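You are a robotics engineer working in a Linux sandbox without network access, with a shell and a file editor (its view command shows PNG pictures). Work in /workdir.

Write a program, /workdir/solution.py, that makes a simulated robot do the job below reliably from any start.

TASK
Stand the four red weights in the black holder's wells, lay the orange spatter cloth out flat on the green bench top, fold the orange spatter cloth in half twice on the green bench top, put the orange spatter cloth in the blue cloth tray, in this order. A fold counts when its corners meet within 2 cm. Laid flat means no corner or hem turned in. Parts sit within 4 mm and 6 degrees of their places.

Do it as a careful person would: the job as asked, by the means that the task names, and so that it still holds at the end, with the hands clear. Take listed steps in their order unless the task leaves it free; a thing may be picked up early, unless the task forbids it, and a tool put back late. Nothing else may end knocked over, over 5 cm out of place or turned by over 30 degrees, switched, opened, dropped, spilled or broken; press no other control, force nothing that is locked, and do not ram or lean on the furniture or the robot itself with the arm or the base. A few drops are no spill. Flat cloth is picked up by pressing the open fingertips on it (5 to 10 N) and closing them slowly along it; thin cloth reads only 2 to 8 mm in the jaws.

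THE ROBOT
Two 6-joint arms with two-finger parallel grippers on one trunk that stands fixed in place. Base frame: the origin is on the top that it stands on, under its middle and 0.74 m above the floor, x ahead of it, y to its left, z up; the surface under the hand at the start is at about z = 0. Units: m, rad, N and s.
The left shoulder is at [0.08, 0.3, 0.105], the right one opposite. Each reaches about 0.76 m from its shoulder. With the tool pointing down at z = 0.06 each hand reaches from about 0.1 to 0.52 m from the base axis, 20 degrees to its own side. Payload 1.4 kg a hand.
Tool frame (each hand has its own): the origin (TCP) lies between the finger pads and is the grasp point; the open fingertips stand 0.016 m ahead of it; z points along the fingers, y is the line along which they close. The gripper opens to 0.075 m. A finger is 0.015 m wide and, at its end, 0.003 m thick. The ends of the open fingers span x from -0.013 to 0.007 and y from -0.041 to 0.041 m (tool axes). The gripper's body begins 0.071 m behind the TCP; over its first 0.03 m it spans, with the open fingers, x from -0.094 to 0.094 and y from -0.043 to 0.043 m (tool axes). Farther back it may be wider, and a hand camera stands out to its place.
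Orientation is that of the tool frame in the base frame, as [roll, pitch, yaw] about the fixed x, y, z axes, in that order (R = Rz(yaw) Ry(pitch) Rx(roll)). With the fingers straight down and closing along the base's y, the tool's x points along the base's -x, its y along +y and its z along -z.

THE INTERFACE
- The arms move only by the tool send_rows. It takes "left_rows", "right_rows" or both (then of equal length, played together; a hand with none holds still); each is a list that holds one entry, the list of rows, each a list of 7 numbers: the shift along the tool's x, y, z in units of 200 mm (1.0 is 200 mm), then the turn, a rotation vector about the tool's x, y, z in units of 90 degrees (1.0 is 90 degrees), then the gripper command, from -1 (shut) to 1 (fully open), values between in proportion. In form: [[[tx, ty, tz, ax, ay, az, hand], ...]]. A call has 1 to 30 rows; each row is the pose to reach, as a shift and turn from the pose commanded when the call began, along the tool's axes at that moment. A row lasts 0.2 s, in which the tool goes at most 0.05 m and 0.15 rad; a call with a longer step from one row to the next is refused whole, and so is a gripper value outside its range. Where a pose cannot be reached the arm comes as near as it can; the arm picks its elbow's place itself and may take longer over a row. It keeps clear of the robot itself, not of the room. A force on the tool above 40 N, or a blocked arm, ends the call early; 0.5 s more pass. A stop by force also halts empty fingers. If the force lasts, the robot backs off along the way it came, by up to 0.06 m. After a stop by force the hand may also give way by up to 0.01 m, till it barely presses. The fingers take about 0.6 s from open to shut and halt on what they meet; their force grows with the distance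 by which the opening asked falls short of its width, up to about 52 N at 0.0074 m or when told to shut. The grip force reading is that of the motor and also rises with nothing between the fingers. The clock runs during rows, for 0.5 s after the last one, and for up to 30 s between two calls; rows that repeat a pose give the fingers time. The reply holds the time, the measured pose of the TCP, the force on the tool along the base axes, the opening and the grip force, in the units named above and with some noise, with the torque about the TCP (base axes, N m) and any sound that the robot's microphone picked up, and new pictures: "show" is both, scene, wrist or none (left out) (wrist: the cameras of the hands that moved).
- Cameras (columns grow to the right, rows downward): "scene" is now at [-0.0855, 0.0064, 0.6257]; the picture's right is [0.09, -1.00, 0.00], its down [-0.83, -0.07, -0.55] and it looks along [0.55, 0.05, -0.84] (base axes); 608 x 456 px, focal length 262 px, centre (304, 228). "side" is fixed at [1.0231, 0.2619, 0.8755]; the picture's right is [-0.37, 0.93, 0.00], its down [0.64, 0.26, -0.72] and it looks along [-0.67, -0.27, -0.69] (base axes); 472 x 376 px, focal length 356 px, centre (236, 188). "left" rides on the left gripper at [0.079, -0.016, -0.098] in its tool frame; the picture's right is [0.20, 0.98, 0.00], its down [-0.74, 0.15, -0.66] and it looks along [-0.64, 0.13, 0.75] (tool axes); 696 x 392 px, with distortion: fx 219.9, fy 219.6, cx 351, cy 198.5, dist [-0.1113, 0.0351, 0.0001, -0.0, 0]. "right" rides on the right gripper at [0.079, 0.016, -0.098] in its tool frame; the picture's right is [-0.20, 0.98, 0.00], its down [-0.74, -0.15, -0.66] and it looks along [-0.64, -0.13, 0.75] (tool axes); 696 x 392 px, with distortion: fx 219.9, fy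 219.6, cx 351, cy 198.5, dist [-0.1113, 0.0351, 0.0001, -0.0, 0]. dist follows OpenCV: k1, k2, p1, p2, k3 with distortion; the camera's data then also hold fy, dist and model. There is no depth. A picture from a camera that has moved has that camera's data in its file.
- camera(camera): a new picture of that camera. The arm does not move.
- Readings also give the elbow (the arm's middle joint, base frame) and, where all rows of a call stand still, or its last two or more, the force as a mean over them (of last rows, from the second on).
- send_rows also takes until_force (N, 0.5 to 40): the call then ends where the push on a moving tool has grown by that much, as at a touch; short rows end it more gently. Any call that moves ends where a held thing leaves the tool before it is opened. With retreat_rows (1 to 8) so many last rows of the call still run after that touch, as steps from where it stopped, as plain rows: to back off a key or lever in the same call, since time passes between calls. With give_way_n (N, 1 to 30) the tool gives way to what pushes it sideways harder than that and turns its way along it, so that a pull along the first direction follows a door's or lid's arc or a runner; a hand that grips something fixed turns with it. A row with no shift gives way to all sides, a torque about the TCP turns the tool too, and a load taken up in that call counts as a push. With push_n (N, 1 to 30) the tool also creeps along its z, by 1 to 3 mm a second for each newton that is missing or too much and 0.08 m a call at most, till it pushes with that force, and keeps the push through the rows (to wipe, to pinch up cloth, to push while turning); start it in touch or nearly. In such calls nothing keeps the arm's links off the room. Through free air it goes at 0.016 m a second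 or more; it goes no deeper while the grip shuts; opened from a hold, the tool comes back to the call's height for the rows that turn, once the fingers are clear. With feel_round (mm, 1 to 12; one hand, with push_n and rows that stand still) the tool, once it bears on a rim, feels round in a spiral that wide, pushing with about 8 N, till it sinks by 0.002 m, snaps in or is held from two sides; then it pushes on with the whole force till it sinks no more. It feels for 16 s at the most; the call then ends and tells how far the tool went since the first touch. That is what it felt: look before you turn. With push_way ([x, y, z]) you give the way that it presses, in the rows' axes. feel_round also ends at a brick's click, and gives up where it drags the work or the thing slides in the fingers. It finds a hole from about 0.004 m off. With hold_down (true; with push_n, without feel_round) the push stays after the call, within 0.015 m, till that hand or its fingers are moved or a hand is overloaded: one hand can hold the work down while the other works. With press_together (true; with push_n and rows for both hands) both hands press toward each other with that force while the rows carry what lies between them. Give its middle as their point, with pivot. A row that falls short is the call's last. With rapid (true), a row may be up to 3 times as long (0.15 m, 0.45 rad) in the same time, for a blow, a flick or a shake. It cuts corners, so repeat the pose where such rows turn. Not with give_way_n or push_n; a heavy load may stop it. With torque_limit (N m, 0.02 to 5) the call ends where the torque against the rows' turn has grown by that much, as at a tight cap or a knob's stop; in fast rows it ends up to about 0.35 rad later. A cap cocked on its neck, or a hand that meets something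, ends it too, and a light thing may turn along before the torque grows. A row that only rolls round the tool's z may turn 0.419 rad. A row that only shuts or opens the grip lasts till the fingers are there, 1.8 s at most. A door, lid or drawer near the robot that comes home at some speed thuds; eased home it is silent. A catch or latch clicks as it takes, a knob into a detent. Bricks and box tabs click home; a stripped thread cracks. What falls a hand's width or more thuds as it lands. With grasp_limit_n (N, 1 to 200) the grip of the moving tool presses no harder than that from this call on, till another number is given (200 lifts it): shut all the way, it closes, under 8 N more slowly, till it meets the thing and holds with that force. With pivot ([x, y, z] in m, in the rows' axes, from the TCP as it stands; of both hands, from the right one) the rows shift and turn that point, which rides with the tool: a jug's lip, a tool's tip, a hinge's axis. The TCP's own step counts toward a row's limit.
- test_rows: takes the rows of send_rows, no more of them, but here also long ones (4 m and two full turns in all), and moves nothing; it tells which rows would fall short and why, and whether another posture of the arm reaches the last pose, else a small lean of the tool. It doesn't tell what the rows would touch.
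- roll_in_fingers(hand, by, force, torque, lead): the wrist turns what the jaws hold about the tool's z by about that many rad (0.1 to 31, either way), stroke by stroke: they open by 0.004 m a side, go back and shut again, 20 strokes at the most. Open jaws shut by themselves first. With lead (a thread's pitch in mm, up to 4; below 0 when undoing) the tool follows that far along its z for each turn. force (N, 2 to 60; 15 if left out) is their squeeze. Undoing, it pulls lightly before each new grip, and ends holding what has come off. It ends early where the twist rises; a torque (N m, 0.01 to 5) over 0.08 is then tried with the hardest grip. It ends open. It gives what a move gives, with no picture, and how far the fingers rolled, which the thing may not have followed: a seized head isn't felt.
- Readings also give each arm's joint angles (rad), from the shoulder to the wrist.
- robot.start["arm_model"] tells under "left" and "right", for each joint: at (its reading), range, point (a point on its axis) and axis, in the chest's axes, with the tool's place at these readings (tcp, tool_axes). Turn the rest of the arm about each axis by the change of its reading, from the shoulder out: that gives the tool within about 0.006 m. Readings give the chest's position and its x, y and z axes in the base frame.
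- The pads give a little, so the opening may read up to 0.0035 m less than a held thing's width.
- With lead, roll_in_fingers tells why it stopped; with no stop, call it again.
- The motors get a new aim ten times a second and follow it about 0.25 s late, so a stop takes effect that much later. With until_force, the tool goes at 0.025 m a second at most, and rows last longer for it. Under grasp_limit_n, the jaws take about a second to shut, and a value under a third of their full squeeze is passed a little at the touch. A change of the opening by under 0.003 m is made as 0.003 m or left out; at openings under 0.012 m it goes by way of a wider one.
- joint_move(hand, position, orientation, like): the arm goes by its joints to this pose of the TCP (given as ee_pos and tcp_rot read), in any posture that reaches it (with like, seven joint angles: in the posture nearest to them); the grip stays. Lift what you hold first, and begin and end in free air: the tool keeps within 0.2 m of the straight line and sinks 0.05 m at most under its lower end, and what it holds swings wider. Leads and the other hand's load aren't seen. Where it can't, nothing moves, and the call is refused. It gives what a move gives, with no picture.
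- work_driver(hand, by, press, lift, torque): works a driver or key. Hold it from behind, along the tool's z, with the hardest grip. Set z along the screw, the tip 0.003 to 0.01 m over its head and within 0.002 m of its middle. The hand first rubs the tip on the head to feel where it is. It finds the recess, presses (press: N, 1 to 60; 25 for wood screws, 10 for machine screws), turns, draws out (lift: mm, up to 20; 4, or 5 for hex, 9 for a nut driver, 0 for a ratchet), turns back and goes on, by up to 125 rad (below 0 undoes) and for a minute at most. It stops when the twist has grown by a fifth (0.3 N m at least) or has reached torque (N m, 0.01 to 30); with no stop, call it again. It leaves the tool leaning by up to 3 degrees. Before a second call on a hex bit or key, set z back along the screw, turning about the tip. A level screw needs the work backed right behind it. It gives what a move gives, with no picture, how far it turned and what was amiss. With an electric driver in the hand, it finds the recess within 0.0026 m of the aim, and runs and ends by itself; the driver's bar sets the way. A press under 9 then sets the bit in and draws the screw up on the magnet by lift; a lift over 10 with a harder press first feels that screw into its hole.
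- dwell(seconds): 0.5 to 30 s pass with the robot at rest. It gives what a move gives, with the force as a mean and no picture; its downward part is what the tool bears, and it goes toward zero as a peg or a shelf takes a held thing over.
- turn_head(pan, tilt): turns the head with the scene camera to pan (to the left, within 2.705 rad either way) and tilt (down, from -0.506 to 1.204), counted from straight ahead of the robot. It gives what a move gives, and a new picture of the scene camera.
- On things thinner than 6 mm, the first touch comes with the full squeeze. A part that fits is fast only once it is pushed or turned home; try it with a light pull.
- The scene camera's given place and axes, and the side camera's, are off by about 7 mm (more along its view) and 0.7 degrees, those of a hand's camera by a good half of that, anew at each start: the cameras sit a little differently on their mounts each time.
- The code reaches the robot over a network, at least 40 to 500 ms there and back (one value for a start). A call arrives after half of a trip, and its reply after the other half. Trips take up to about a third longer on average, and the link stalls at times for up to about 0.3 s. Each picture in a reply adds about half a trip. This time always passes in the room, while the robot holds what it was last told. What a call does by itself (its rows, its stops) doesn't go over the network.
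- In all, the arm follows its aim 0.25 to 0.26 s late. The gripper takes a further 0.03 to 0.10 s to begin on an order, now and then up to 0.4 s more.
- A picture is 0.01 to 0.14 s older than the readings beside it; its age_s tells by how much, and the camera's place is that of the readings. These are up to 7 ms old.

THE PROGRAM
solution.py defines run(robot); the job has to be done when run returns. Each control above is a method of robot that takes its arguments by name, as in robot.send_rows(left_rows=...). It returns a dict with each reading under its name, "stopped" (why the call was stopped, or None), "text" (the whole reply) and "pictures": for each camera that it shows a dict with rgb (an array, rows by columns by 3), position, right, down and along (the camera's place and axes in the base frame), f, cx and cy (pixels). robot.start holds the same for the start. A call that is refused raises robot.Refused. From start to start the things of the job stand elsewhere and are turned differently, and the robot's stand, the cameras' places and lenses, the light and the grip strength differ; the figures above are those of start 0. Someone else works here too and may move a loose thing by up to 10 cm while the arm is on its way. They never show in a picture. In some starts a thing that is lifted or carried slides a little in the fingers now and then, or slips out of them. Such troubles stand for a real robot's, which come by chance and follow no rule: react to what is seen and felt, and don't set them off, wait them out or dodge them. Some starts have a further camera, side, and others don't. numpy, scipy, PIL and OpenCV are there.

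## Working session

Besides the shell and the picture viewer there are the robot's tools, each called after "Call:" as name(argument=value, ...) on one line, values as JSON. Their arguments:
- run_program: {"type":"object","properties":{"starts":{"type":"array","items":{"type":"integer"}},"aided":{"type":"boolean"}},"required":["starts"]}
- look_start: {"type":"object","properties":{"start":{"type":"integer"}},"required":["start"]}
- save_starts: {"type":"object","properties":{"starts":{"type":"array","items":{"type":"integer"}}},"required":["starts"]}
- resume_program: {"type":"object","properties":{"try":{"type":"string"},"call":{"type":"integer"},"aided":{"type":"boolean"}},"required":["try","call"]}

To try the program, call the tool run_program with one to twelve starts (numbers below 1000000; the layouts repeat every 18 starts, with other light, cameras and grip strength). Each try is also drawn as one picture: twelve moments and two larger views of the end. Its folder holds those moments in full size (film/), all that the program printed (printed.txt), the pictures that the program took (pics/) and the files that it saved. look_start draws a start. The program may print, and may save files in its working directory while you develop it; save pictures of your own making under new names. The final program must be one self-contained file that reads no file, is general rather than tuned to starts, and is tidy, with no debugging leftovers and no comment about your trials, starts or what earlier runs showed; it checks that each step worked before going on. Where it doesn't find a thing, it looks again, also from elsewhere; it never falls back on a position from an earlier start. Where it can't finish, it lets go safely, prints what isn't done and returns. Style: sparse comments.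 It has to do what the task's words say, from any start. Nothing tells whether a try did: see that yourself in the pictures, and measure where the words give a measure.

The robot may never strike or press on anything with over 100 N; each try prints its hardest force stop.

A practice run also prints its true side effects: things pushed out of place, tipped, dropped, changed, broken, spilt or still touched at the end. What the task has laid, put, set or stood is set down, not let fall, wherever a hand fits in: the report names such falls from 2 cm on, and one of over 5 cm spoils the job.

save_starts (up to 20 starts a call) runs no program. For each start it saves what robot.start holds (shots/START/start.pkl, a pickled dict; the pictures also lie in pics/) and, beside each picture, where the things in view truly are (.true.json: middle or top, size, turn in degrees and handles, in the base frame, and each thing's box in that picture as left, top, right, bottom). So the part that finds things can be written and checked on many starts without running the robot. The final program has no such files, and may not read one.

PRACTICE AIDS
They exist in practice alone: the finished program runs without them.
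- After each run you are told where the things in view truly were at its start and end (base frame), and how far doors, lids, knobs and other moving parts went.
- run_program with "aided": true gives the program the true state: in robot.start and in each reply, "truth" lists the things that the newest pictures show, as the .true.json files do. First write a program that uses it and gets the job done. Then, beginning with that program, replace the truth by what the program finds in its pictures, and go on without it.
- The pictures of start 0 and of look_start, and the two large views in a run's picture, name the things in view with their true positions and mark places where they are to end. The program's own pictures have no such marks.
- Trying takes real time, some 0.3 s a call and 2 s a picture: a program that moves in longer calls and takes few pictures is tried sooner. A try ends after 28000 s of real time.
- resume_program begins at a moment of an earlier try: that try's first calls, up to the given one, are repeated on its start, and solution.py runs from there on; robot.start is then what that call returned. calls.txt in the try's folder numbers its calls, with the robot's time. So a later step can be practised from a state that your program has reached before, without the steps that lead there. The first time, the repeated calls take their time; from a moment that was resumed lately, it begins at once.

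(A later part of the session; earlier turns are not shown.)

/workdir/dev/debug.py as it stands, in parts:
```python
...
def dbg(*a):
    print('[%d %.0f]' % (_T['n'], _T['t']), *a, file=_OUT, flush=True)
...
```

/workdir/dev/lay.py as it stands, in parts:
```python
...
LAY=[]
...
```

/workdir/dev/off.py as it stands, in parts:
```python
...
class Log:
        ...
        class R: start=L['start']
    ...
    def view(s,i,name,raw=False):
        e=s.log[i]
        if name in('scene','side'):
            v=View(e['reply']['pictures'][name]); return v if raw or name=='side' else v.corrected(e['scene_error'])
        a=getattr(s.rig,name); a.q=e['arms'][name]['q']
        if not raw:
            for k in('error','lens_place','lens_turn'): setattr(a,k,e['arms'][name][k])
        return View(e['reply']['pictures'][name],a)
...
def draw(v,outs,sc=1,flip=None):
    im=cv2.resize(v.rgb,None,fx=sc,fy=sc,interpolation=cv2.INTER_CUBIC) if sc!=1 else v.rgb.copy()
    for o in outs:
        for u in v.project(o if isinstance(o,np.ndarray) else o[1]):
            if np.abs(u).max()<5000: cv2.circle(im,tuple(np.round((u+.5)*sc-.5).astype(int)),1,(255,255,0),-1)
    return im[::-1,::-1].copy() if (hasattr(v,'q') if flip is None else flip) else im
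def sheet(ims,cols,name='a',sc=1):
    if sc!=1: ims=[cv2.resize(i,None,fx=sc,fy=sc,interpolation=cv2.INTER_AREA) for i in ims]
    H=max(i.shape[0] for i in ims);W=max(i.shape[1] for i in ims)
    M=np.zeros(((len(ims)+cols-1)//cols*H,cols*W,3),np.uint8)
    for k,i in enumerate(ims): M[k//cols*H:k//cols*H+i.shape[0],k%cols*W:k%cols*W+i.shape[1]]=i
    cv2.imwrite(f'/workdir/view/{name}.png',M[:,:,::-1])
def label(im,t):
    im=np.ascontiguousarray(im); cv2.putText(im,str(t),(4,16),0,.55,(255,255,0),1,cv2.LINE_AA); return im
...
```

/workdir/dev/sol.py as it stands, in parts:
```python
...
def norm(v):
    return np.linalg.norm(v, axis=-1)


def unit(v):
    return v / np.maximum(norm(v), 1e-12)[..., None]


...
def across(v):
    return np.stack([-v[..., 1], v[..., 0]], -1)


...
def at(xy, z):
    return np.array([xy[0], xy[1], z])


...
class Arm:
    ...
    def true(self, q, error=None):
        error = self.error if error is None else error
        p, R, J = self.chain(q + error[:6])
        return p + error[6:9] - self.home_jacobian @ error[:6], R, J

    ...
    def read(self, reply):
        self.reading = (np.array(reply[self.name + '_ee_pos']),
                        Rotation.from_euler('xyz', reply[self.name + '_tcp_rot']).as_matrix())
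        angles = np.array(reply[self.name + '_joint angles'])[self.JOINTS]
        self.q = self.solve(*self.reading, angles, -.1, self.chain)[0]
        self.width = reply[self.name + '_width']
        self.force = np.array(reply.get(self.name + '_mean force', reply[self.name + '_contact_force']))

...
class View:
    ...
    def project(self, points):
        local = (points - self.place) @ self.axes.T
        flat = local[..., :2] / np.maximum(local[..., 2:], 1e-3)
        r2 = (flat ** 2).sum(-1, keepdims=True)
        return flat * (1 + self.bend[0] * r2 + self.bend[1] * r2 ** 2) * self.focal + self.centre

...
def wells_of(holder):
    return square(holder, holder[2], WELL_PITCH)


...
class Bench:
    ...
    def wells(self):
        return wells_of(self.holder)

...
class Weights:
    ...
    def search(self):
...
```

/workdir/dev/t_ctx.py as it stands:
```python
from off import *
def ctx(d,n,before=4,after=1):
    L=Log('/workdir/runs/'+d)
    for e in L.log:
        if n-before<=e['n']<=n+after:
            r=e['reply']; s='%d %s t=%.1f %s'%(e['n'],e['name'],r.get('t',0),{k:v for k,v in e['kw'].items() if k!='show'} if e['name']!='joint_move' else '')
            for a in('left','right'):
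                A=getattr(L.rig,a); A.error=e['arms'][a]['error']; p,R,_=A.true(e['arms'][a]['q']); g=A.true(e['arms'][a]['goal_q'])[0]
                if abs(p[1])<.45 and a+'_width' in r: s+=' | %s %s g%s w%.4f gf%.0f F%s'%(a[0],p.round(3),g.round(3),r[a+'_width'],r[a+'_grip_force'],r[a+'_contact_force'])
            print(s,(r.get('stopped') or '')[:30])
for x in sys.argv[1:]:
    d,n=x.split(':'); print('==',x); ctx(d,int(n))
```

View /workdir/view/a.png

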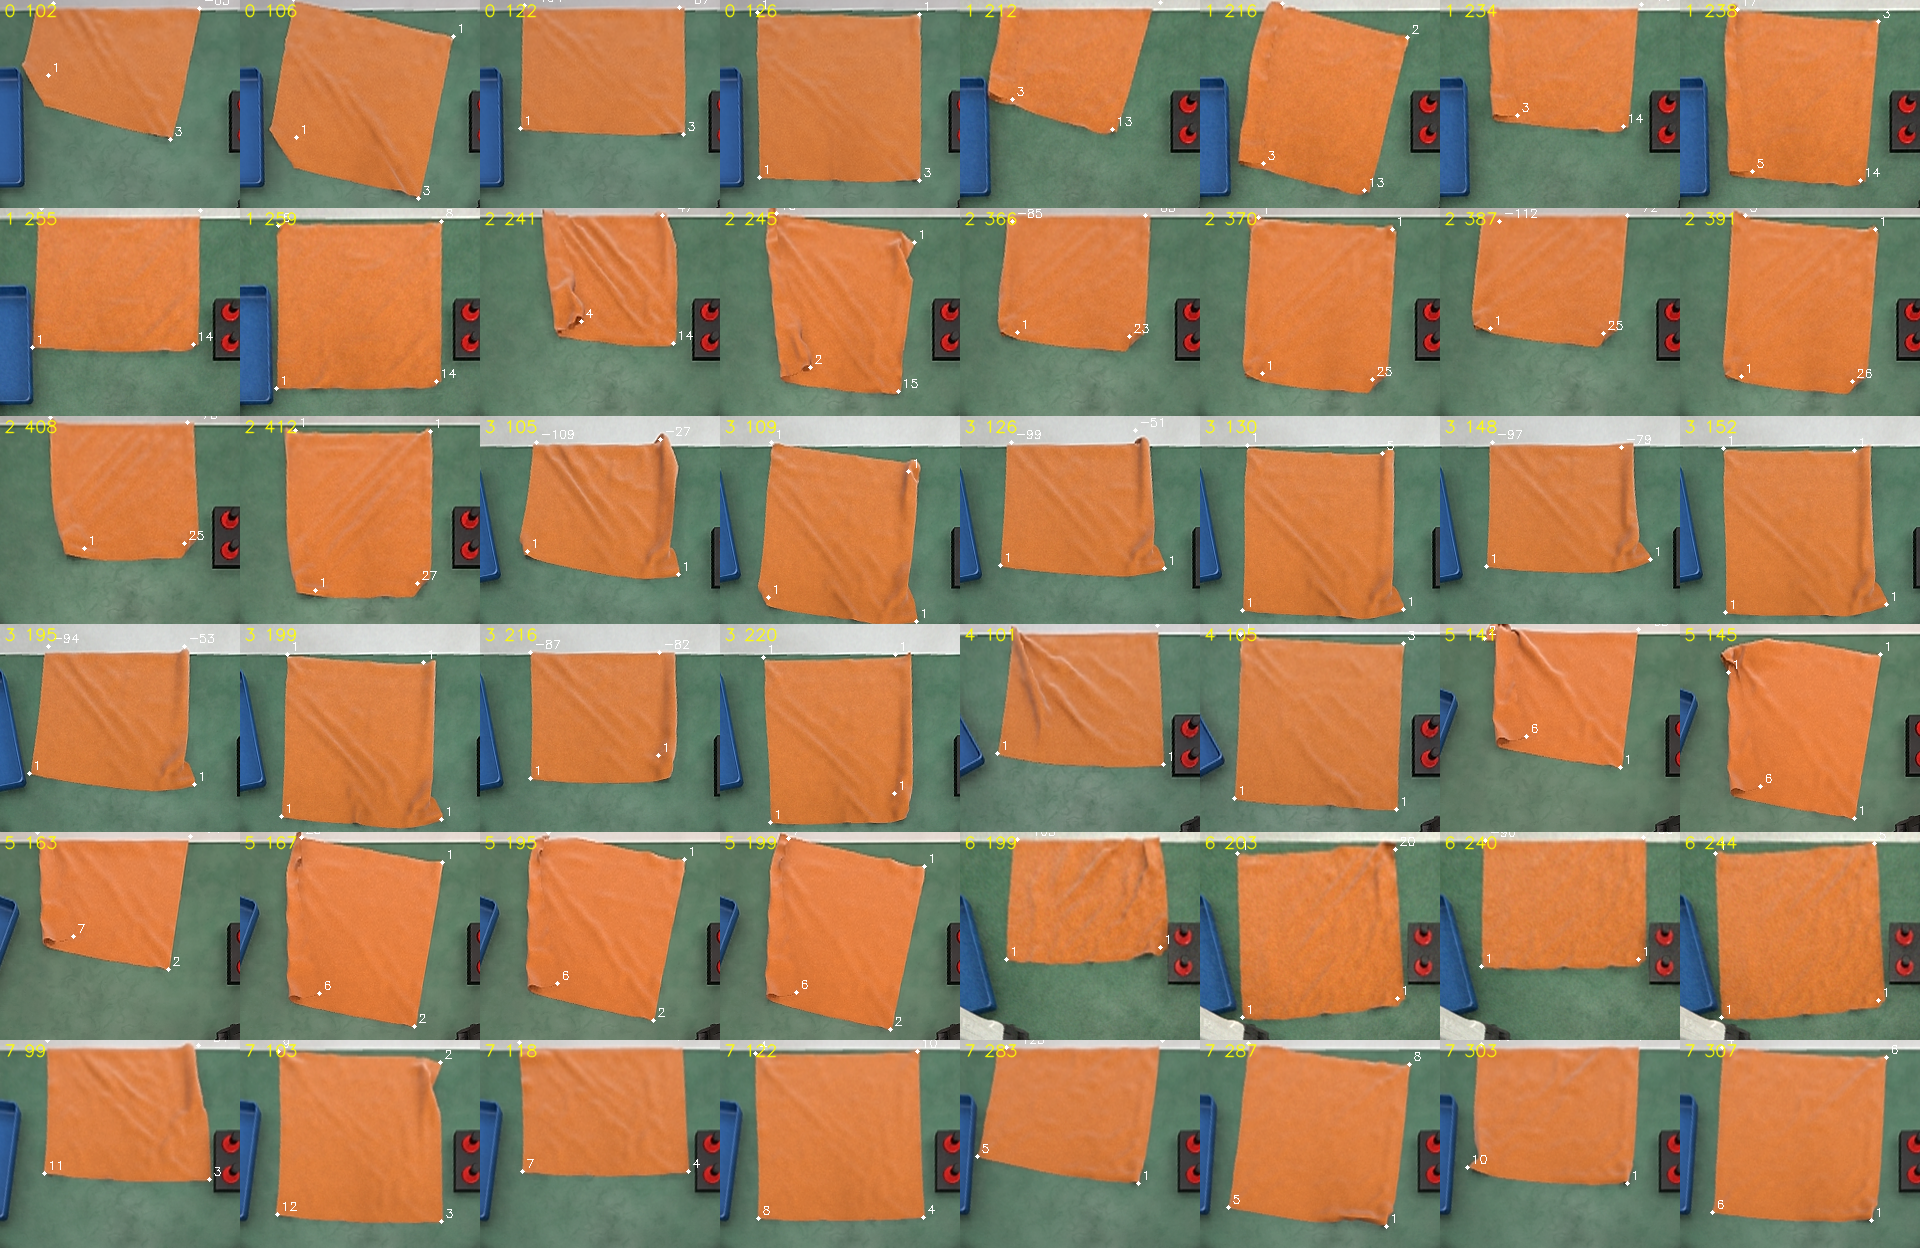

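```bash
cd /workdir/dev && cat > t_knot.py <<'E'
from off import *
def crops(d,k,cams=('left','right','scene'),lo=0,hi=9999):
    L=Log('/workdir/runs/'+d); ims=[]
    for i,e in enumerate(L.log):
        T=[t for t in e['reply'].get('truth',[]) if 'spatter' in t['name']]
        if not T or not lo<=e['n']<=hi: continue
        c=np.array(T[0]['own_corners'][k])
        for cam in e['reply'].get('pictures',{}):
            if cam not in cams: continue
            v=L.view(i,cam); u=v.project(c); dist=norm(c-v.place)
            if cam!='scene' and (dist>.33 or (c-v.place)@v.axes[2]<.03): continue
            r=int(.05*v.focal[0]/max((c-v.place)@v.axes[2],.05)); o=np.round(u).astype(int)-r
            if not(5<u[0]<v.rgb.shape[1]-5 and 5<u[1]<v.rgb.shape[0]-5): continue
            im=cv2.warpAffine(v.rgb,np.array([[100/r,0,-o[0]*100/r],[0,100/r,-o[1]*100/r]]),(200,200),flags=cv2.INTER_CUBIC)
            im=np.clip(im*(200/np.percentile(im[...,0],90)),0,255).astype(np.uint8); cv2.circle(im,(100,100),2,(255,255,255),-1)
            if cam!='scene': im=im[::-1,::-1]
            ims.append(label(im,'%s c%d %d %s z%d'%(d.split('start')[1],k,e['n'],cam[0],c[2]*1000)))
    return ims
if __name__=='__main__':
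    ims=[]
    for a in sys.argv[1:]:
        d,k,lo,hi=a.split(':'); r=crops(d,int(k),lo=int(lo),hi=int(hi)); ims+=r+[np.zeros((2,2,3),np.uint8)]*(-len(r)%9)
    sheet(ims,9)
E
grep "PINCH" ../runs/032_start1/dbg.txt | sed 's/z \[[^]]*\]//; s/  */ /g' | head -20;  grep "PINCH" ../runs/032_start2/dbg.txt | sed 's/z \[[^]]*\]//; s/  */ /g' | head -24; grep "^\[\(370\|245\) .*TRUE" ../runs/032_start2/dbg.txt; python3 t_knot.py 032_start1:1:90:262
```

```text
[96 239] PINCH left [ 0.4732 -0.0305] facing -1 head -0.50 [0.076 0.097 0.299 0.085]
[106 265] PINCH right [0.3474 0.0044] facing 1 head 1.55 [0.408 0.152 0.026 0.151]
[125 306] PINCH right [0.4001 0.0393] facing -1 head 0.34 [0.24 0.091 0.209 0.014]
[135 332] PINCH right [0.4021 0.0434] facing -1 head 0.38 [0.239 0.093 0.204 0.014]
[145 355] PINCH right [0.4077 0.0488] facing -1 head 0.23 [0.237 0.096 0.207 0.012]
[164 406] PINCH left [0.4593 0.0062] facing -1 head 0.35 [0.277 0.118 0.202 0.077]
[173 429] PINCH right [0.4408 0.049 ] facing 1 head 1.63 [0.078 0.013 0.123 0.354]
[193 470] PINCH right [ 0.4479 -0.0118] facing -1 head -0.14 [0.013 0.262 0.243 0.295]
[217 538] PINCH left [0.5684 0.1052] facing -1 head 0.74 [0.341 0.485 0.36 0.048]
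[217 538] PINCH right [ 0.5134 -0.2156] facing -1 head -0.91 [0.02 0.382 0.458 0.31 ]
[239 597] PINCH left [0.5881 0.1503] facing -1 head 0.49 [0.363 0.527 0.401 0.012]
[239 597] PINCH right [ 0.5553 -0.1988] facing -1 head -0.73 [0.016 0.39 0.473 0.341]
[261 654] PINCH left [0.3758 0.183 ] facing 1 head -1.57 [0.446 0.426 0.21 0.199]
[261 654] PINCH right [ 0.3694 -0.1972] facing 1 head 1.57 [0.215 0.184 0.447 0.443]
[58 146] PINCH left [0.2248 0.038 ] facing 1 head 0.39 [0.268 0.209 0.035 0.25 ]
[66 170] PINCH right [ 0.4144 -0.002 ] facing 1 head 1.34 [0.024 0.116 0.44 0.137]
[86 222] PINCH right [ 0.4336 -0.0069] facing -1 head -0.16 [0.197 0.014 0.364 0.272]
[97 246] PINCH right [ 0.4418 -0.0063] facing -1 head -0.23 [0.195 0.016 0.368 0.271]
[107 270] PINCH right [ 0.4537 -0.0006] facing -1 head -0.15 [0.198 0.012 0.369 0.276]
[128 331] PINCH left [0.2251 0.0247] facing 1 head -0.51 [0.15 0.241 0.038 0.19 ]
[138 358] PINCH right [0.4328 0.1074] facing 1 head 1.07 [0.034 0.148 0.284 0.112]
[158 404] PINCH right [ 0.2904 -0.0004] facing -1 head -0.32 [0.171 0.042 0.208 0.119]
[190 489] PINCH left [ 0.2427 -0.0005] facing -1 head -1.85 [0.316 0.084 0.043 0.178]
[201 520] PINCH right [ 0.5227 -0.0188] facing 1 head 2.43 [0.015 0.16 0.451 0.249]
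[220 562] PINCH right [0.3451 0.0282] facing -1 head 0.11 [0.149 0.149 0.285 0.028]
[247 637] PINCH left [ 0.1727 -0.1328] facing -1 head -2.52 [0.028 0.203 0.515 0.365]
[258 664] PINCH left [0.2067 0.129 ] facing 1 head -0.90 [0.287 0.07 0.398 0.458]
[267 689] PINCH right [0.3988 0.0623] facing 1 head 1.19 [0.233 0.349 0.085 0.017]
[279 720] PINCH right [0.4104 0.0736] facing 1 head 1.39 [0.22 0.337 0.07 0.002]
[298 761] PINCH right [ 0.4934 -0.03 ] facing -1 head -0.02 [0.15 0.346 0.011 0.251]
[320 810] PINCH left [0.2427 0.0218] facing 1 head 0.22 [0.166 0.016 0.192 0.23 ]
[329 835] PINCH right [0.4724 0.0479] facing 1 head 1.58 [0.166 0.364 0.093 0.035]
[350 879] PINCH right [0.4432 0.0435] facing -1 head 0.12 [0.003 0.281 0.086 0.26 ]
[371 934] PINCH left [0.5594 0.1569] facing -1 head 0.61 [0.34 0.035 0.356 0.471]
[371 934] PINCH right [ 0.5572 -0.179 ] facing -1 head -0.77 [0.007 0.333 0.477 0.371]
[392 991] PINCH left [0.5956 0.1773] facing -1 head 0.57 [0.367 0.042 0.4 0.513]
[392 991] PINCH right [ 0.5545 -0.182 ] facing -1 head -0.52 [0.011 0.321 0.485 0.373]
[245 626]    TRUE [[0.159, -0.157, 0.015], [0.22, 0.065, 0.002], [0.604, 0.148, 0.018], [0.532, -0.195, 0.001]] 0.81 gaps [231 351 375 393 406 539]
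[370 928]    TRUE [[0.563, -0.183, 0.001], [0.594, 0.152, 0.001], [0.204, 0.141, 0.001], [0.189, -0.134, 0.025]] 0.86 gaps [276 336 378 390 484 496]
```

View /workdir/view/a.png

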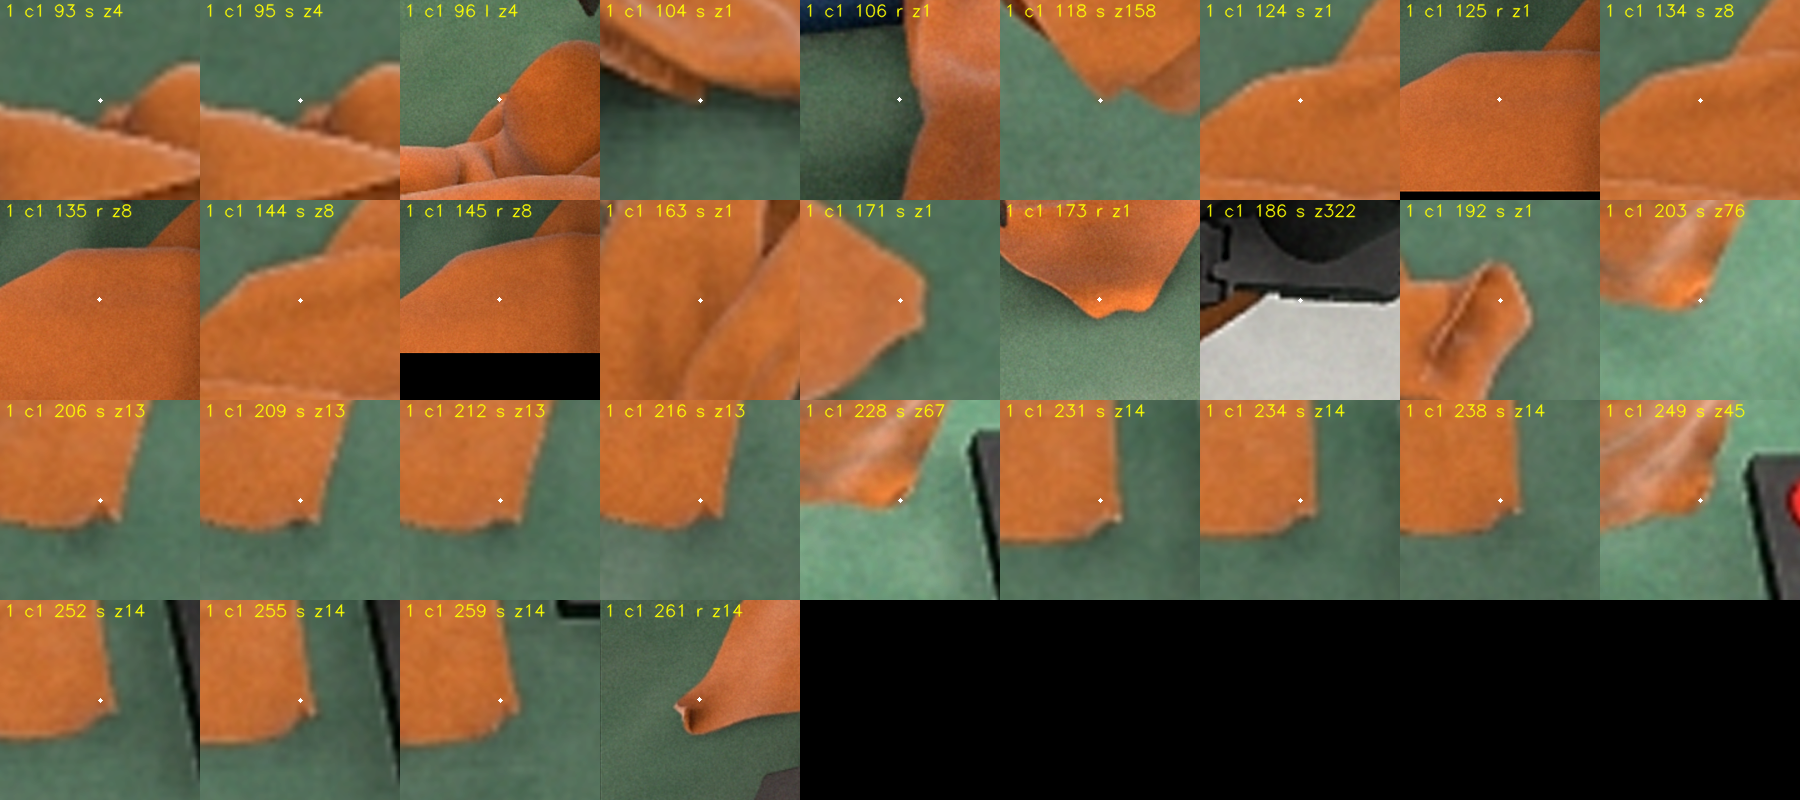

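```bash
cd /workdir/dev && sed -n '/^\[167 /,/^\[169 /p' ../runs/032_start5/dbg.txt | cut -c1-250 | sed 's/  */ /g' | head -12; python3 t_ctx.py 032_start5:168 032_start1:300 | sed 's/  */ /g' | cut -c1-220; cat > t_apex.py <<'E'
from off import *
import re
ims=[]
for d in sorted(glob.glob('/workdir/runs/%s'%sys.argv[1])):
    L=Log(d); txt=open(d+'/dbg.txt').read().split('\n'); ctx=''
    for k,l in enumerate(txt):
        if '] > ' in l and l.split()[3] in('take_tip','take_far_end','take_apex','hem_corners'): ctx=l.split()[3]
        m=re.match(r'\[(\d+) \d+\]\s+PINCH (\w+) \[(.*?)\]',l)
        if not m or ctx not in sys.argv[2]: continue
        n=int(m.group(1)); held=next((x for x in txt[k:] if 'held [' in x or '!! Stopped' in x),'')
        w=re.search(r"'%s', ([\d.]+)"%m.group(2),held); w=float(w.group(1)) if w else -1
        if w>.0002 and len(sys.argv)<4: continue
        i=[i for i,e in enumerate(L.log) if e['n']==n][0]
        if m.group(2) not in L.log[i]['reply'].get('pictures',{}): continue
        v=L.view(i,m.group(2)); p=np.array([float(x) for x in m.group(3).split()]); R=v.hand[1]
        y=unit(R[:2,1]); x=across(y)
        P=np.array([at(p+s*.019*y+t*x,.002) for s in(-1,1) for t in np.linspace(-.007,.007,5)])
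        im=draw(v,[P],flip=False); u=np.round(v.project(at(p,0))).astype(int)
        T=[t for t in L.log[i]['reply']['truth'] if 'spatter' in t['name']]
        for q in v.project(np.array(T[0]['own_corners'])): cv2.circle(im,tuple(np.clip(q,-999,999).astype(int)),2,(255,255,255),-1)
        im=cv2.warpAffine(im,np.array([[1.5,0,120-1.5*u[0]],[0,1.5,120-1.5*u[1]]]),(240,240))[::-1,::-1]
        ims.append(label(im,'%s %d %s w%.1f'%(d.split('start')[1],n,ctx[5:9],w*1000)))
sheet(ims,7)
E
python3 t_apex.py '032*' take_tip,take_far_end,take_apex,hem_corners
```

```text
[167 467] fit [ 0.3094 -0.4114 0.0021] [80]
[167 467] fit [ 0.3389 0.3561 -0.3494] [79]
[167 467] TRUE [[0.604, 0.075, 0.023], [0.215, 0.03, 0.006], [0.131, -0.209, 0.002], [0.542, -0.279, 0.001]] 0.87 gaps [253 360 392 417 450 552]
[167 467] fit [ 0.1293 -0.2096 0.5397 -0.2797 0.6105 0.1126 0.191 0.1097] [114]
[167 467] SHEET c [ 0.3676 -0.0668] yaw -0.13 d [0.4163 0.4195] w [0.3987 0.3252] flaw 0.0287 area 0.876
[167 467] > spread [<<run_path>.Patch object at 0x7f7326ae1880>] 
[167 467] > hem_corners [<<run_path>.Patch object at 0x7f7326ae1880>] 
[167 467] < hem_corners {<<run_path>.Arm object at 0x7f73271ed6a0>: (array([0.194, 0
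[167 467] > take [{<<run_path>.Arm object at 0x7f73271ed6a0>: (array([0.194, 0] 
[168 473] REACH left row 21 (row 21: the arm would meet the other arm; short by 0.009 m and 0.035 rad)
[168 473] TEXT stops so far: 2, the hardest at 40 N
[168 473] !! Stopped left hand out of reach, approached as far as the arm can
== 032_start5:168
164 send_rows t=457.0 {} | l [0.353 0.059 0.022] g[0.204 0.046 0.056] w0.0000 gf43 F[4.6, -1.6, 8.4] | r [ 0.354 -0.156 0.021] g[ 0.204 -0.174 0.056] w0.0000 gf43 F[3.9, 1.5, 9.2] 
165 send_rows t=461.8 {} | l [0.206 0.049 0.052] g[0.204 0.046 0.056] w0.0200 gf0 F[-0.4, -0.2, -1.2] | r [ 0.202 -0.177 0.053] g[ 0.204 -0.174 0.056] w0.0200 gf0 F[-0.7, -1.2, -3.0] 
166 send_rows t=467.3 {} 
167 camera t=0.0 {'camera': 'scene'} 
168 send_rows t=473.1 {} | l [0.215 0.087 0.131] g[0.211 0.08 0.066] w0.0200 gf0 F[-2.2, 3.9, -1.9] | r [ 0.155 -0.196 0.131] g[ 0.153 -0.196 0.067] w0.0200 gf0 F[0.2, -0.6, 0.2] 
169 send_rows t=475.0 {} | l [0.214 0.087 0.132] g[0.215 0.087 0.131] w0.0749 gf0 F[-1.8, 2.3, -2.0] | r [ 0.154 -0.196 0.131] g[ 0.155 -0.196 0.131] w0.0200 gf0 F[-0.1, -1.6, 0.7] 
== 032_start1:300
296 camera t=0.0 {'camera': 'scene'} 
297 send_rows t=758.5 {} | l [ 0.333 -0.021 0.083] g[ 0.338 -0.019 0.084] w0.0751 gf0 F[-4.6, 4.7, -2.0] 
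298 send_rows t=759.8 {} | l [ 0.425 -0.016 0.046] g[ 0.426 -0.016 0.047] w0.0751 gf0 F[-4.3, 5.1, -1.9] 
299 send_rows t=765.0 {} | l [ 0.424 -0.014 0.047] g[ 0.426 -0.016 0.047] w0.0751 gf0 F[-5.8, 5.2, -2.1] | r [ 0.249 -0.014 0.057] g[ 0.252 -0.017 0.057] w0.0747 gf0 F[0.0, -4.3, -1.2] 
300 send_rows t=766.6 {} | l [ 0.422 -0.013 0.045] g[ 0.423 -0.014 0.1 ] w0.0751 gf0 F[-7.0, 5.1, -1.9] | r [ 0.249 -0.015 0.057] g[ 0.252 -0.017 0.057] w0.0747 gf0 F[-0.5, -4.0, -1.6] 
301 send_rows t=767.4 {} | l [ 0.422 -0.013 0.045] g[ 0.422 -0.013 0.1 ] w0.0751 gf0 F[-7.1, 4.8, -1.6] | r [ 0.249 -0.015 0.057] g[ 0.252 -0.017 0.057] w0.0747 gf0 F[-1.3, -5.2, -1.4] 
```

View /workdir/view/a.png

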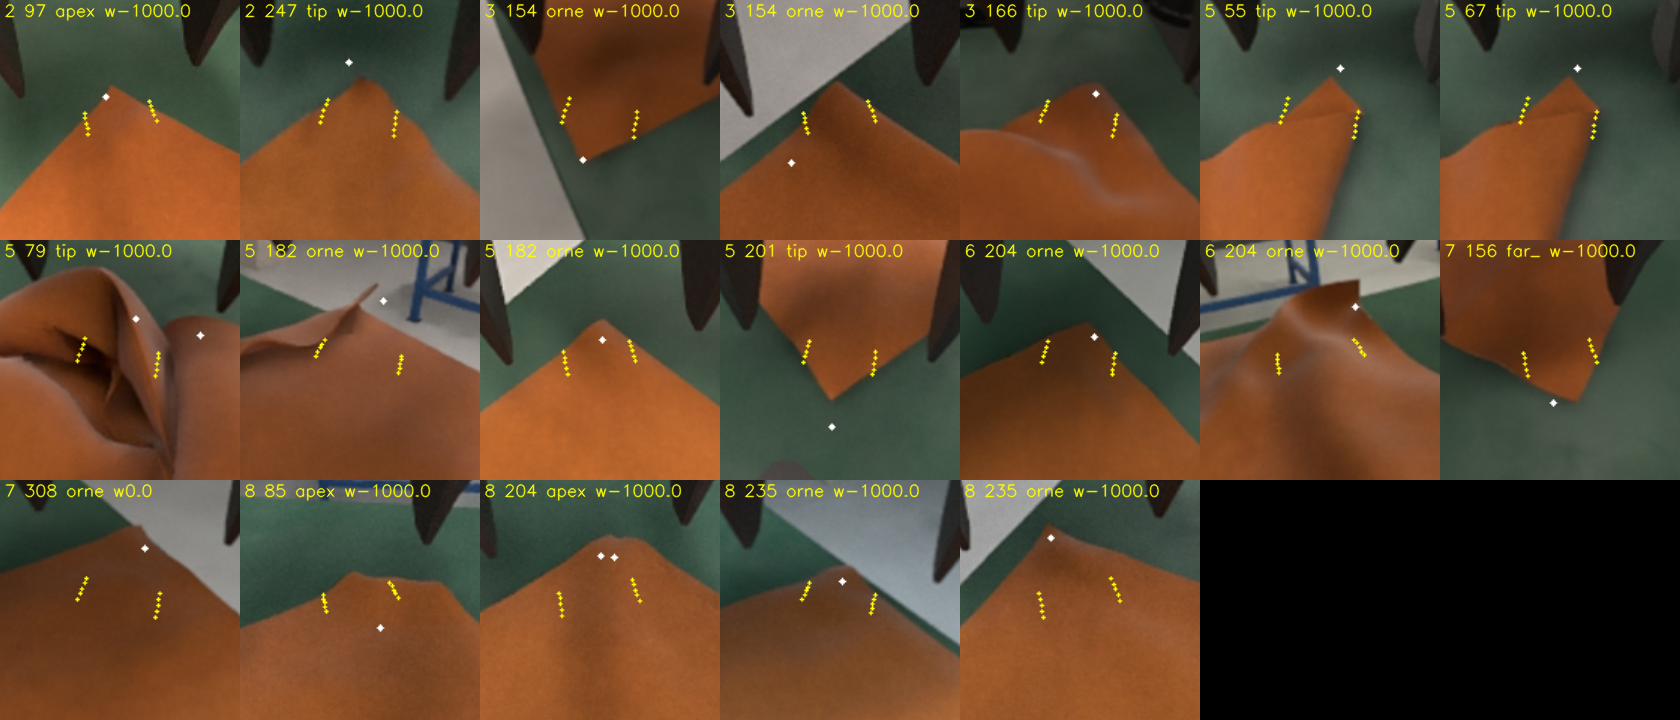

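```bash
cd /workdir/dev && sed -n '/^\[125 /,/^\[135 /p' ../runs/032_start1/dbg.txt | grep -v "fit" | cut -c1-150 | sed 's/  */ /g' | head -14; python3 t_ctx.py 032_start1:130 032_start2:90 | sed 's/  */ /g; s/| l [^|]*|/|/' | cut -c1-220; python3 - <<'E'
from off import *
for d in ('032_start17','031_start11','032_start7'):
    L=Log('/workdir/runs/'+d); last={}
    for e in L.log:
        for k,t in enumerate(e['reply'].get('truth',[])):
            if 'weight' in t['name'] or t['name']=='cloth tray':
                c=np.array(t.get('centre',t.get('top'))); key=t.get('id',t['name'])
                if e['n']>45 and all(norm(c-o)>.0015 for o in last.get(key,[])): print(d,e['n'],e.get('tag'),key,c,t.get('tilt'))
                last.setdefault(key,[]).append(c)
    print(open('/workdir/runs/%s/dbg.txt'%d).read().split('WEIGHTS')[1].split('\n')[0] if 'WEIGHTS' in open('/workdir/runs/%s/dbg.txt'%d).read() else '')
E
```

```text
[125 306] PINCH right [0.4001 0.0393] facing -1 head 0.34 z [ 0.094 0.0336 -0.995 ] [0.24 0.091 0.209 0.014]
[130 317] held [('right', 0.0355)]
[130 317] !! Stopped the cloth is not in the fingers
[130 317] held [('left', 0.0019)]
[130 317] RECOVER the cloth is not in the fingers
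[134 326] true take_second [[0.281, 0.249, 0.049], [0.325, 0.096, 0.008], [0.266, -0.109, 0.003], [0.409, 0.056, 0.004]]
[134 326] > take [{<<run_path>.Arm object at 0x7fef3a5aa990>: (array([0.402, 0] {'jaw': 0.036, 'depth': 0.021}
[135 332] PINCH right [0.4021 0.0434] facing -1 head 0.38 z [ 0.0926 0.0373 -0.995 ] [0.239 0.093 0.204 0.014]
== 032_start1:130
126 send_rows t=308.1 {} | r [0.404 0.04 0.025] g[0.405 0.041 0.017] w0.0359 gf0 F[1.6, 1.1, 9.8] 
127 send_rows t=313.9 {'grasp_limit_n': 40.0} | r [0.404 0.042 0.025] g[0.405 0.041 0.017] w0.0000 gf10 F[-3.8, -2.6, 6.6] 
128 send_rows t=314.8 {'grasp_limit_n': 45.0} | r [0.404 0.042 0.025] g[0.405 0.041 0.017] w0.0000 gf10 F[-2.6, -2.2, 7.4] 
129 send_rows t=316.0 {'grasp_limit_n': 200.0} | r [0.404 0.042 0.024] g[0.405 0.041 0.017] w0.0352 gf0 F[-3.3, -4.3, 6.6] 
130 send_rows t=317.4 {} | r [0.405 0.042 0.046] g[0.405 0.041 0.042] w0.0355 gf0 F[-5.8, -6.2, -1.1] 
131 send_rows t=319.4 {} | r [0.402 0.037 0.091] g[0.403 0.04 0.099] w0.0455 gf0 F[1.0, 1.6, -0.9] 
== 032_start2:90
86 send_rows t=222.0 {} | r [0.429 0. 0.064] g[ 0.431 -0.002 0.067] w0.0750 gf0 F[-4.9, -4.6, -1.9] 
87 send_rows t=223.9 {} | r [ 0.436 -0.011 0.02 ] g[ 0.439 -0.008 0.017] w0.0348 gf0 F[4.0, 2.7, 9.9] 
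88 send_rows t=225.7 {} | r [ 0.442 -0.006 0.019] g[ 0.442 -0.005 0.017] w0.0348 gf0 F[0.6, 0.5, 8.6] 
89 send_rows t=227.5 {'grasp_limit_n': 40.0} | r [ 0.442 -0.007 0.019] g[ 0.442 -0.005 0.017] w0.0000 gf29 F[-0.9, -1.1, 8.2] 
90 send_rows t=228.5 {'grasp_limit_n': 45.0} | r [ 0.442 -0.006 0.019] g[ 0.442 -0.005 0.017] w0.0000 gf29 F[-1.1, -0.1, 7.5] 
91 send_rows t=229.8 {'grasp_limit_n': 200.0} | r [ 0.443 -0.004 0.02 ] g[ 0.442 -0.005 0.017] w0.0356 gf0 F[-3.7, -1.6, 6.5] 
032_start17 49 None red cloth weight [ 0.343 -0.344  0.047] 1
032_start17 50 None red cloth weight [ 0.343 -0.345  0.041] 0
032_start17 51 None red cloth weight [ 0.344 -0.346  0.043] 0
032_start17 52 None red cloth weight [ 0.346 -0.346  0.028] 0
 [[0.346, -0.346, 0.028], [0.272, -0.273, 0.028], [0.347, -0.272, 0.033], [0.272, -0.346, 0.028]] [[0.273, -0.3475], [0.346, -0.3473], [0.3459, -0.2743], [0.2729, -0.2745]]
031_start11 46 None red cloth weight [ 0.294 -0.319  0.044] 0
031_start11 47 None red cloth weight [ 0.293 -0.322  0.045] 0
031_start11 48 None red cloth weight [ 0.298 -0.323  0.036] 14
031_start11 49 None red cloth weight [ 0.299 -0.324  0.035] 18
031_start11 50 None red cloth weight [ 0.29  -0.323  0.045] 21
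031_start11 51 None red cloth weight [ 0.295 -0.322  0.046] 21
031_start11 52 None red cloth weight [ 0.297 -0.322  0.046] 21
031_start11 54 None red cloth weight [ 0.299 -0.322  0.033] 23
 [[0.296, -0.397, 0.028], [0.299, -0.322, 0.033], [0.222, -0.324, 0.028], [0.222, -0.396, 0.028]] [[0.2228, -0.3979], [0.2958, -0.3978], [0.2957, -0.3248], [0.2227, -0.3249]]
032_start7 46 None red cloth weight [ 0.345 -0.273  0.044] 0
032_start7 47 None red cloth weight [ 0.346 -0.273  0.029] 0
032_start7 230 None cloth tray [0.329 0.41  0.004] None
 [[0.346, -0.346, 0.028], [0.346, -0.274, 0.028], [0.272, -0.273, 0.028], [0.271, -0.346, 0.028]] [[0.2735, -0.3479], [0.3465, -0.3477], [0.3463, -0.2747], [0.2733, -0.2749]]
```

```bash
cd /workdir/dev && sed -n '1,/WEIGHTS/p' ../runs/032_start17/dbg.txt | grep -n "" | sed -n '/fetch/,$p' | sed 's/^[0-9]*://; s/  */ /g' | cut -c1-140 | grep -v "fit" | head -40; python3 - <<'E'
from off import *
ims=[]
for d,lo,hi in (('032_start17',20,45),('031_start11',44,54)):
    L=Log('/workdir/runs/'+d)
    for i,e in enumerate(L.log):
        if lo<=e['n']<=hi:
            r=e['reply']; W=[t for t in r.get('truth',[]) if 'weight' in t['name']]
            A=L.rig.right; A.error=e['arms']['right']['error']; p=A.true(e['arms']['right']['q'])[0]
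            w=min(W,key=lambda t:norm(np.array(t['centre'][:2])-p[:2])) if W else None
            if 'right_width' in r: print(d,e['n'],p.round(4),'goal z %.4f'%A.true(e['arms']['right']['goal_q'])[0][2],'w',r['right_width'],'Fz',r['right_contact_force'][2],(w['centre'],w.get('tilt')) if w else '')
E
```

```text
[11 30] > fetch [[ 0.4288 -0.3155] [[ 0.5286 -0.3236] [ 0.4605 -0.4364] [ 0.4249 -0.1841] [ 0.4288 -0.3155]]] 
[15 42] > seat [3] 
[19 52] > check [view 3] 
[19 52] < check True
[21 57] > fetch [[ 0.4249 -0.1838] [[ 0.5328 -0.3248] [ 0.4558 -0.4364] [ 0.4249 -0.1838] [ 0.2681 -0.271 ]]] 
[25 70] > seat [0] 
[29 79] > check [view 0] 
[29 79] < check True
[31 83] > fetch [[ 0.4563 -0.4349] [[ 0.5328 -0.3232] [ 0.4563 -0.4349] [ 0.2681 -0.2711] [ 0.2673 -0.3438]]] 
[35 95] > seat [2] 
[43 116] > check [view 2] 
[43 116] < check True
[45 120] > fetch [[ 0.5328 -0.3236] [[ 0.5328 -0.3236] [ 0.3427 -0.2733] [ 0.2682 -0.2711] [ 0.2684 -0.3433]]] 
[49 133] > seat [1] 
[53 143] > check [view 1] 
[53 143] < check True
[55 147] WEIGHTS [[0.346, -0.346, 0.028], [0.272, -0.273, 0.028], [0.347, -0.272, 0.033], [0.272, -0.346, 0.028]] [[0.273, -0.3475], [0.346,
032_start17 20 [ 0.0932 -0.575   0.1386] goal z 0.1400 w 0.0452 Fz -2.6 ([0.272, -0.273, 0.028], 0)
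032_start17 22 [ 0.4211 -0.1819  0.1054] goal z 0.0979 w 0.0522 Fz 1.0 ([0.426, -0.184, 0.023], 0)
032_start17 23 [ 0.4373 -0.1881  0.0489] goal z 0.0473 w 0.0522 Fz 2.4 ([0.426, -0.184, 0.023], 0)
032_start17 24 [ 0.4371 -0.1882  0.0484] goal z 0.0473 w 0.021 Fz 3.6 ([0.426, -0.185, 0.023], 0)
032_start17 25 [ 0.2742 -0.3485  0.0722] goal z 0.0751 w 0.021 Fz -0.8 ([0.266, -0.346, 0.05], 1)
032_start17 26 [ 0.2763 -0.3489  0.0652] goal z 0.0671 w 0.021 Fz -0.1 ([0.268, -0.346, 0.044], 1)
032_start17 27 [ 0.2813 -0.3488  0.0657] goal z 0.0671 w 0.021 Fz -0.2 ([0.273, -0.345, 0.044], 1)
032_start17 28 [ 0.28   -0.3496  0.0497] goal z 0.0492 w 0.021 Fz 4.8 ([0.272, -0.346, 0.028], 0)
032_start17 29 [ 0.2757 -0.3482  0.0943] goal z 0.0941 w 0.045 Fz -2.0 ([0.272, -0.346, 0.028], 0)
032_start17 30 [ 0.0919 -0.5763  0.1373] goal z 0.1400 w 0.045 Fz -3.1 ([0.272, -0.346, 0.028], 0)
032_start17 32 [ 0.4504 -0.4293  0.0957] goal z 0.0979 w 0.052 Fz -2.5 ([0.459, -0.435, 0.023], 0)
032_start17 33 [ 0.4673 -0.4432  0.0441] goal z 0.0420 w 0.052 Fz 1.5 ([0.459, -0.435, 0.023], 0)
032_start17 34 [ 0.4676 -0.4432  0.0436] goal z 0.0420 w 0.0202 Fz 1.7 ([0.458, -0.436, 0.023], 0)
032_start17 35 [ 0.3476 -0.2722  0.0708] goal z 0.0756 w 0.0202 Fz -0.2 ([0.337, -0.27, 0.052], 1)
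032_start17 36 [ 0.3491 -0.2743  0.0656] goal z 0.0676 w 0.0202 Fz 0.3 ([0.339, -0.271, 0.048], 1)
032_start17 37 [ 0.3534 -0.2761  0.0642] goal z 0.0661 w 0.0202 Fz -0.7 ([0.343, -0.273, 0.047], 1)
032_start17 38 [ 0.3595 -0.2757  0.0541] goal z 0.0480 w 0.0199 Fz 5.8 ([0.346, -0.272, 0.038], 11)
032_start17 39 [ 0.3607 -0.2743  0.0535] goal z 0.0480 w 0.0199 Fz 4.5 ([0.347, -0.273, 0.037], 13)
032_start17 40 [ 0.356  -0.2749  0.0627] goal z 0.0650 w 0.0199 Fz -0.3 ([0.341, -0.271, 0.047], 15)
032_start17 41 [ 0.3625 -0.2751  0.0616] goal z 0.0631 w 0.0199 Fz 0.3 ([0.348, -0.272, 0.045], 15)
032_start17 42 [ 0.3641 -0.2754  0.0495] goal z 0.0452 w 0.0196 Fz 5.1 ([0.347, -0.272, 0.034], 22)
032_start17 43 [ 0.3551 -0.2762  0.0906] goal z 0.0901 w 0.0449 Fz -2.2 ([0.347, -0.272, 0.033], 25)
032_start17 44 [ 0.0907 -0.5773  0.1404] goal z 0.1400 w 0.0449 Fz -2.9 ([0.272, -0.346, 0.028], 0)
031_start11 44 [ 0.4486 -0.2564  0.0441] goal z 0.0449 w 0.0211 Fz 3.0 ([0.444, -0.246, 0.023], 0)
031_start11 45 [ 0.2927 -0.3226  0.0701] goal z 0.0732 w 0.0211 Fz -0.7 ([0.29, -0.317, 0.051], 1)
031_start11 46 [ 0.2959 -0.3243  0.0626] goal z 0.0652 w 0.0211 Fz -0.6 ([0.294, -0.319, 0.044], 0)
031_start11 47 [ 0.2951 -0.3273  0.0636] goal z 0.0655 w 0.0211 Fz 0.2 ([0.293, -0.322, 0.045], 0)
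031_start11 48 [ 0.3025 -0.3289  0.0531] goal z 0.0468 w 0.0211 Fz 7.8 ([0.298, -0.323, 0.036], 14)
031_start11 49 [ 0.3051 -0.3285  0.0518] goal z 0.0468 w 0.0211 Fz 6.0 ([0.299, -0.324, 0.035], 18)
031_start11 50 [ 0.2967 -0.3288  0.0613] goal z 0.0638 w 0.0211 Fz -0.1 ([0.29, -0.323, 0.045], 21)
031_start11 51 [ 0.3017 -0.3275  0.0629] goal z 0.0653 w 0.0211 Fz -0.3 ([0.295, -0.322, 0.046], 21)
031_start11 52 [ 0.3034 -0.3282  0.063 ] goal z 0.0652 w 0.0211 Fz -0.3 ([0.297, -0.322, 0.046], 21)
031_start11 53 [ 0.3041 -0.329   0.0513] goal z 0.0480 w 0.0211 Fz 6.3 ([0.298, -0.323, 0.035], 21)
031_start11 54 [ 0.3023 -0.3291  0.0934] goal z 0.0929 w 0.045 Fz -1.6 ([0.299, -0.322, 0.033], 23)
```

```bash
cd /workdir/dev && cat > t_seat.py <<'E'
from off import *
from lay import LAY
import re
rows=[]
for d in sorted(sum((glob.glob('/workdir/runs/'+a) for a in sys.argv[1:]),[])):
    L=Log(d); s=int(d.split('start')[-1]); txt=open(d+'/dbg.txt').read(); wells=wells_of(LAY[s%18]['holder']); A=L.rig.right
    E={e['n']:e for e in L.log}
    for m in re.finditer(r'\[(\d+) \d+\] > seat \[(\d)\]',txt):
        n,k=int(m.group(1)),int(m.group(2)); n+=1
        while n in E and E[n]['reply'].get('pictures'): n+=1
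        def w(e):
            W=[t for t in e['reply'].get('truth',[]) if 'weight' in t['name']]
            return min(W,key=lambda t:norm(np.array(t['centre'][:2])-wells[k])) if W else None
        def p(e): A.error=e['arms']['right']['error']; return A.true(e['arms']['right']['q'])[0]
        a,b=w(E[n-1]),w(E[n])
        if a is None or b is None: continue
        out=unit(wells[k]-A.base); off=(np.array(a['centre'][:2])-wells[k])*1000; mv=1000*(p(E[n])-p(E[n-1]))
        rows.append((d[-11:],k,n-int(m.group(1))-1,off@out,off@across(out),a['centre'][2]*1000,mv[:2]@out,mv[:2]@across(out),mv[2],b['centre'][2]*1000,b.get('tilt')))
for r in rows:
    if r[9]>30 or abs(r[3])>2.2 or abs(r[4])>2.2: print('%s k%d looks %d off %.1f %.1f z %.0f | moved %.1f %.1f %.1f -> z %.0f tilt %s'%r)
X=np.array([r[1:10] for r in rows]); print(len(X),'mean',X.mean(0).round(1),'sd',X.std(0).round(1))
for k in range(4): print(k,X[X[:,0]==k].mean(0).round(1),X[X[:,0]==k].std(0).round(1))
E
python3 t_seat.py '031*' '032*'
```

```text
/031_start1 k2 looks 3 off -1.4 1.6 z 46 | moved 2.8 -1.1 -8.6 -> z 38 tilt 9
031_start11 k2 looks 2 off -3.6 1.1 z 45 | moved 7.5 -0.8 -10.4 -> z 36 tilt 14
/031_start2 k0 looks 1 off -2.8 0.9 z 46 | moved 0.1 -0.8 -17.5 -> z 28 tilt 0
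/031_start2 k2 looks 2 off -2.4 0.7 z 46 | moved 2.6 -0.2 -7.8 -> z 39 tilt 7
/031_start4 k2 looks 3 off -2.5 0.3 z 43 | moved -1.3 0.4 -3.0 -> z 41 tilt 0
/031_start6 k1 looks 2 off -1.1 1.1 z 45 | moved 4.2 -0.4 -8.1 -> z 38 tilt 10
/032_start1 k2 looks 3 off -2.4 1.7 z 44 | moved -0.8 -0.6 -4.6 -> z 41 tilt 1
/032_start1 k1 looks 1 off -2.4 -0.9 z 43 | moved 3.7 0.4 -5.1 -> z 39 tilt 6
032_start17 k2 looks 2 off -3.4 0.8 z 47 | moved 6.1 -0.2 -10.1 -> z 38 tilt 11
032_start17 k1 looks 2 off -2.5 0.1 z 43 | moved 0.9 0.0 -14.9 -> z 28 tilt 0
/032_start2 k2 looks 3 off -2.4 0.7 z 43 | moved 1.6 -0.1 -13.3 -> z 30 tilt 0
/032_start3 k2 looks 1 off -2.6 1.2 z 42 | moved 1.4 -0.3 -14.2 -> z 28 tilt 1
/032_start6 k1 looks 2 off -2.0 1.6 z 44 | moved 6.5 -1.8 -13.6 -> z 31 tilt 10
71 mean [  1.5   2.3  -1.2   0.6  43.7   0.3  -0.2 -14.5  29.3] sd [1.1 0.8 0.9 0.7 1.5 1.8 0.5 3.  3.4]
0 [  0.    2.1  -1.2   0.8  43.5  -0.5  -0.5 -15.5  28. ] [0.  0.6 0.7 0.7 1.5 0.8 0.4 1.4 0. ]
1 [  1.    2.1  -1.    0.5  43.7   0.9  -0.3 -14.5  29.4] [0.  0.7 1.  0.7 1.3 1.9 0.5 3.2 3.3]
2 [  2.    2.5  -1.5   0.6  44.3   1.4  -0.1 -13.   31.6] [0.  0.9 1.2 0.7 1.3 2.3 0.5 4.2 5. ]
3 [  3.    2.3  -1.    0.5  43.2  -0.6   0.  -15.2  28. ] [0.  1.  0.5 0.8 1.6 0.6 0.3 1.5 0. ]
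```

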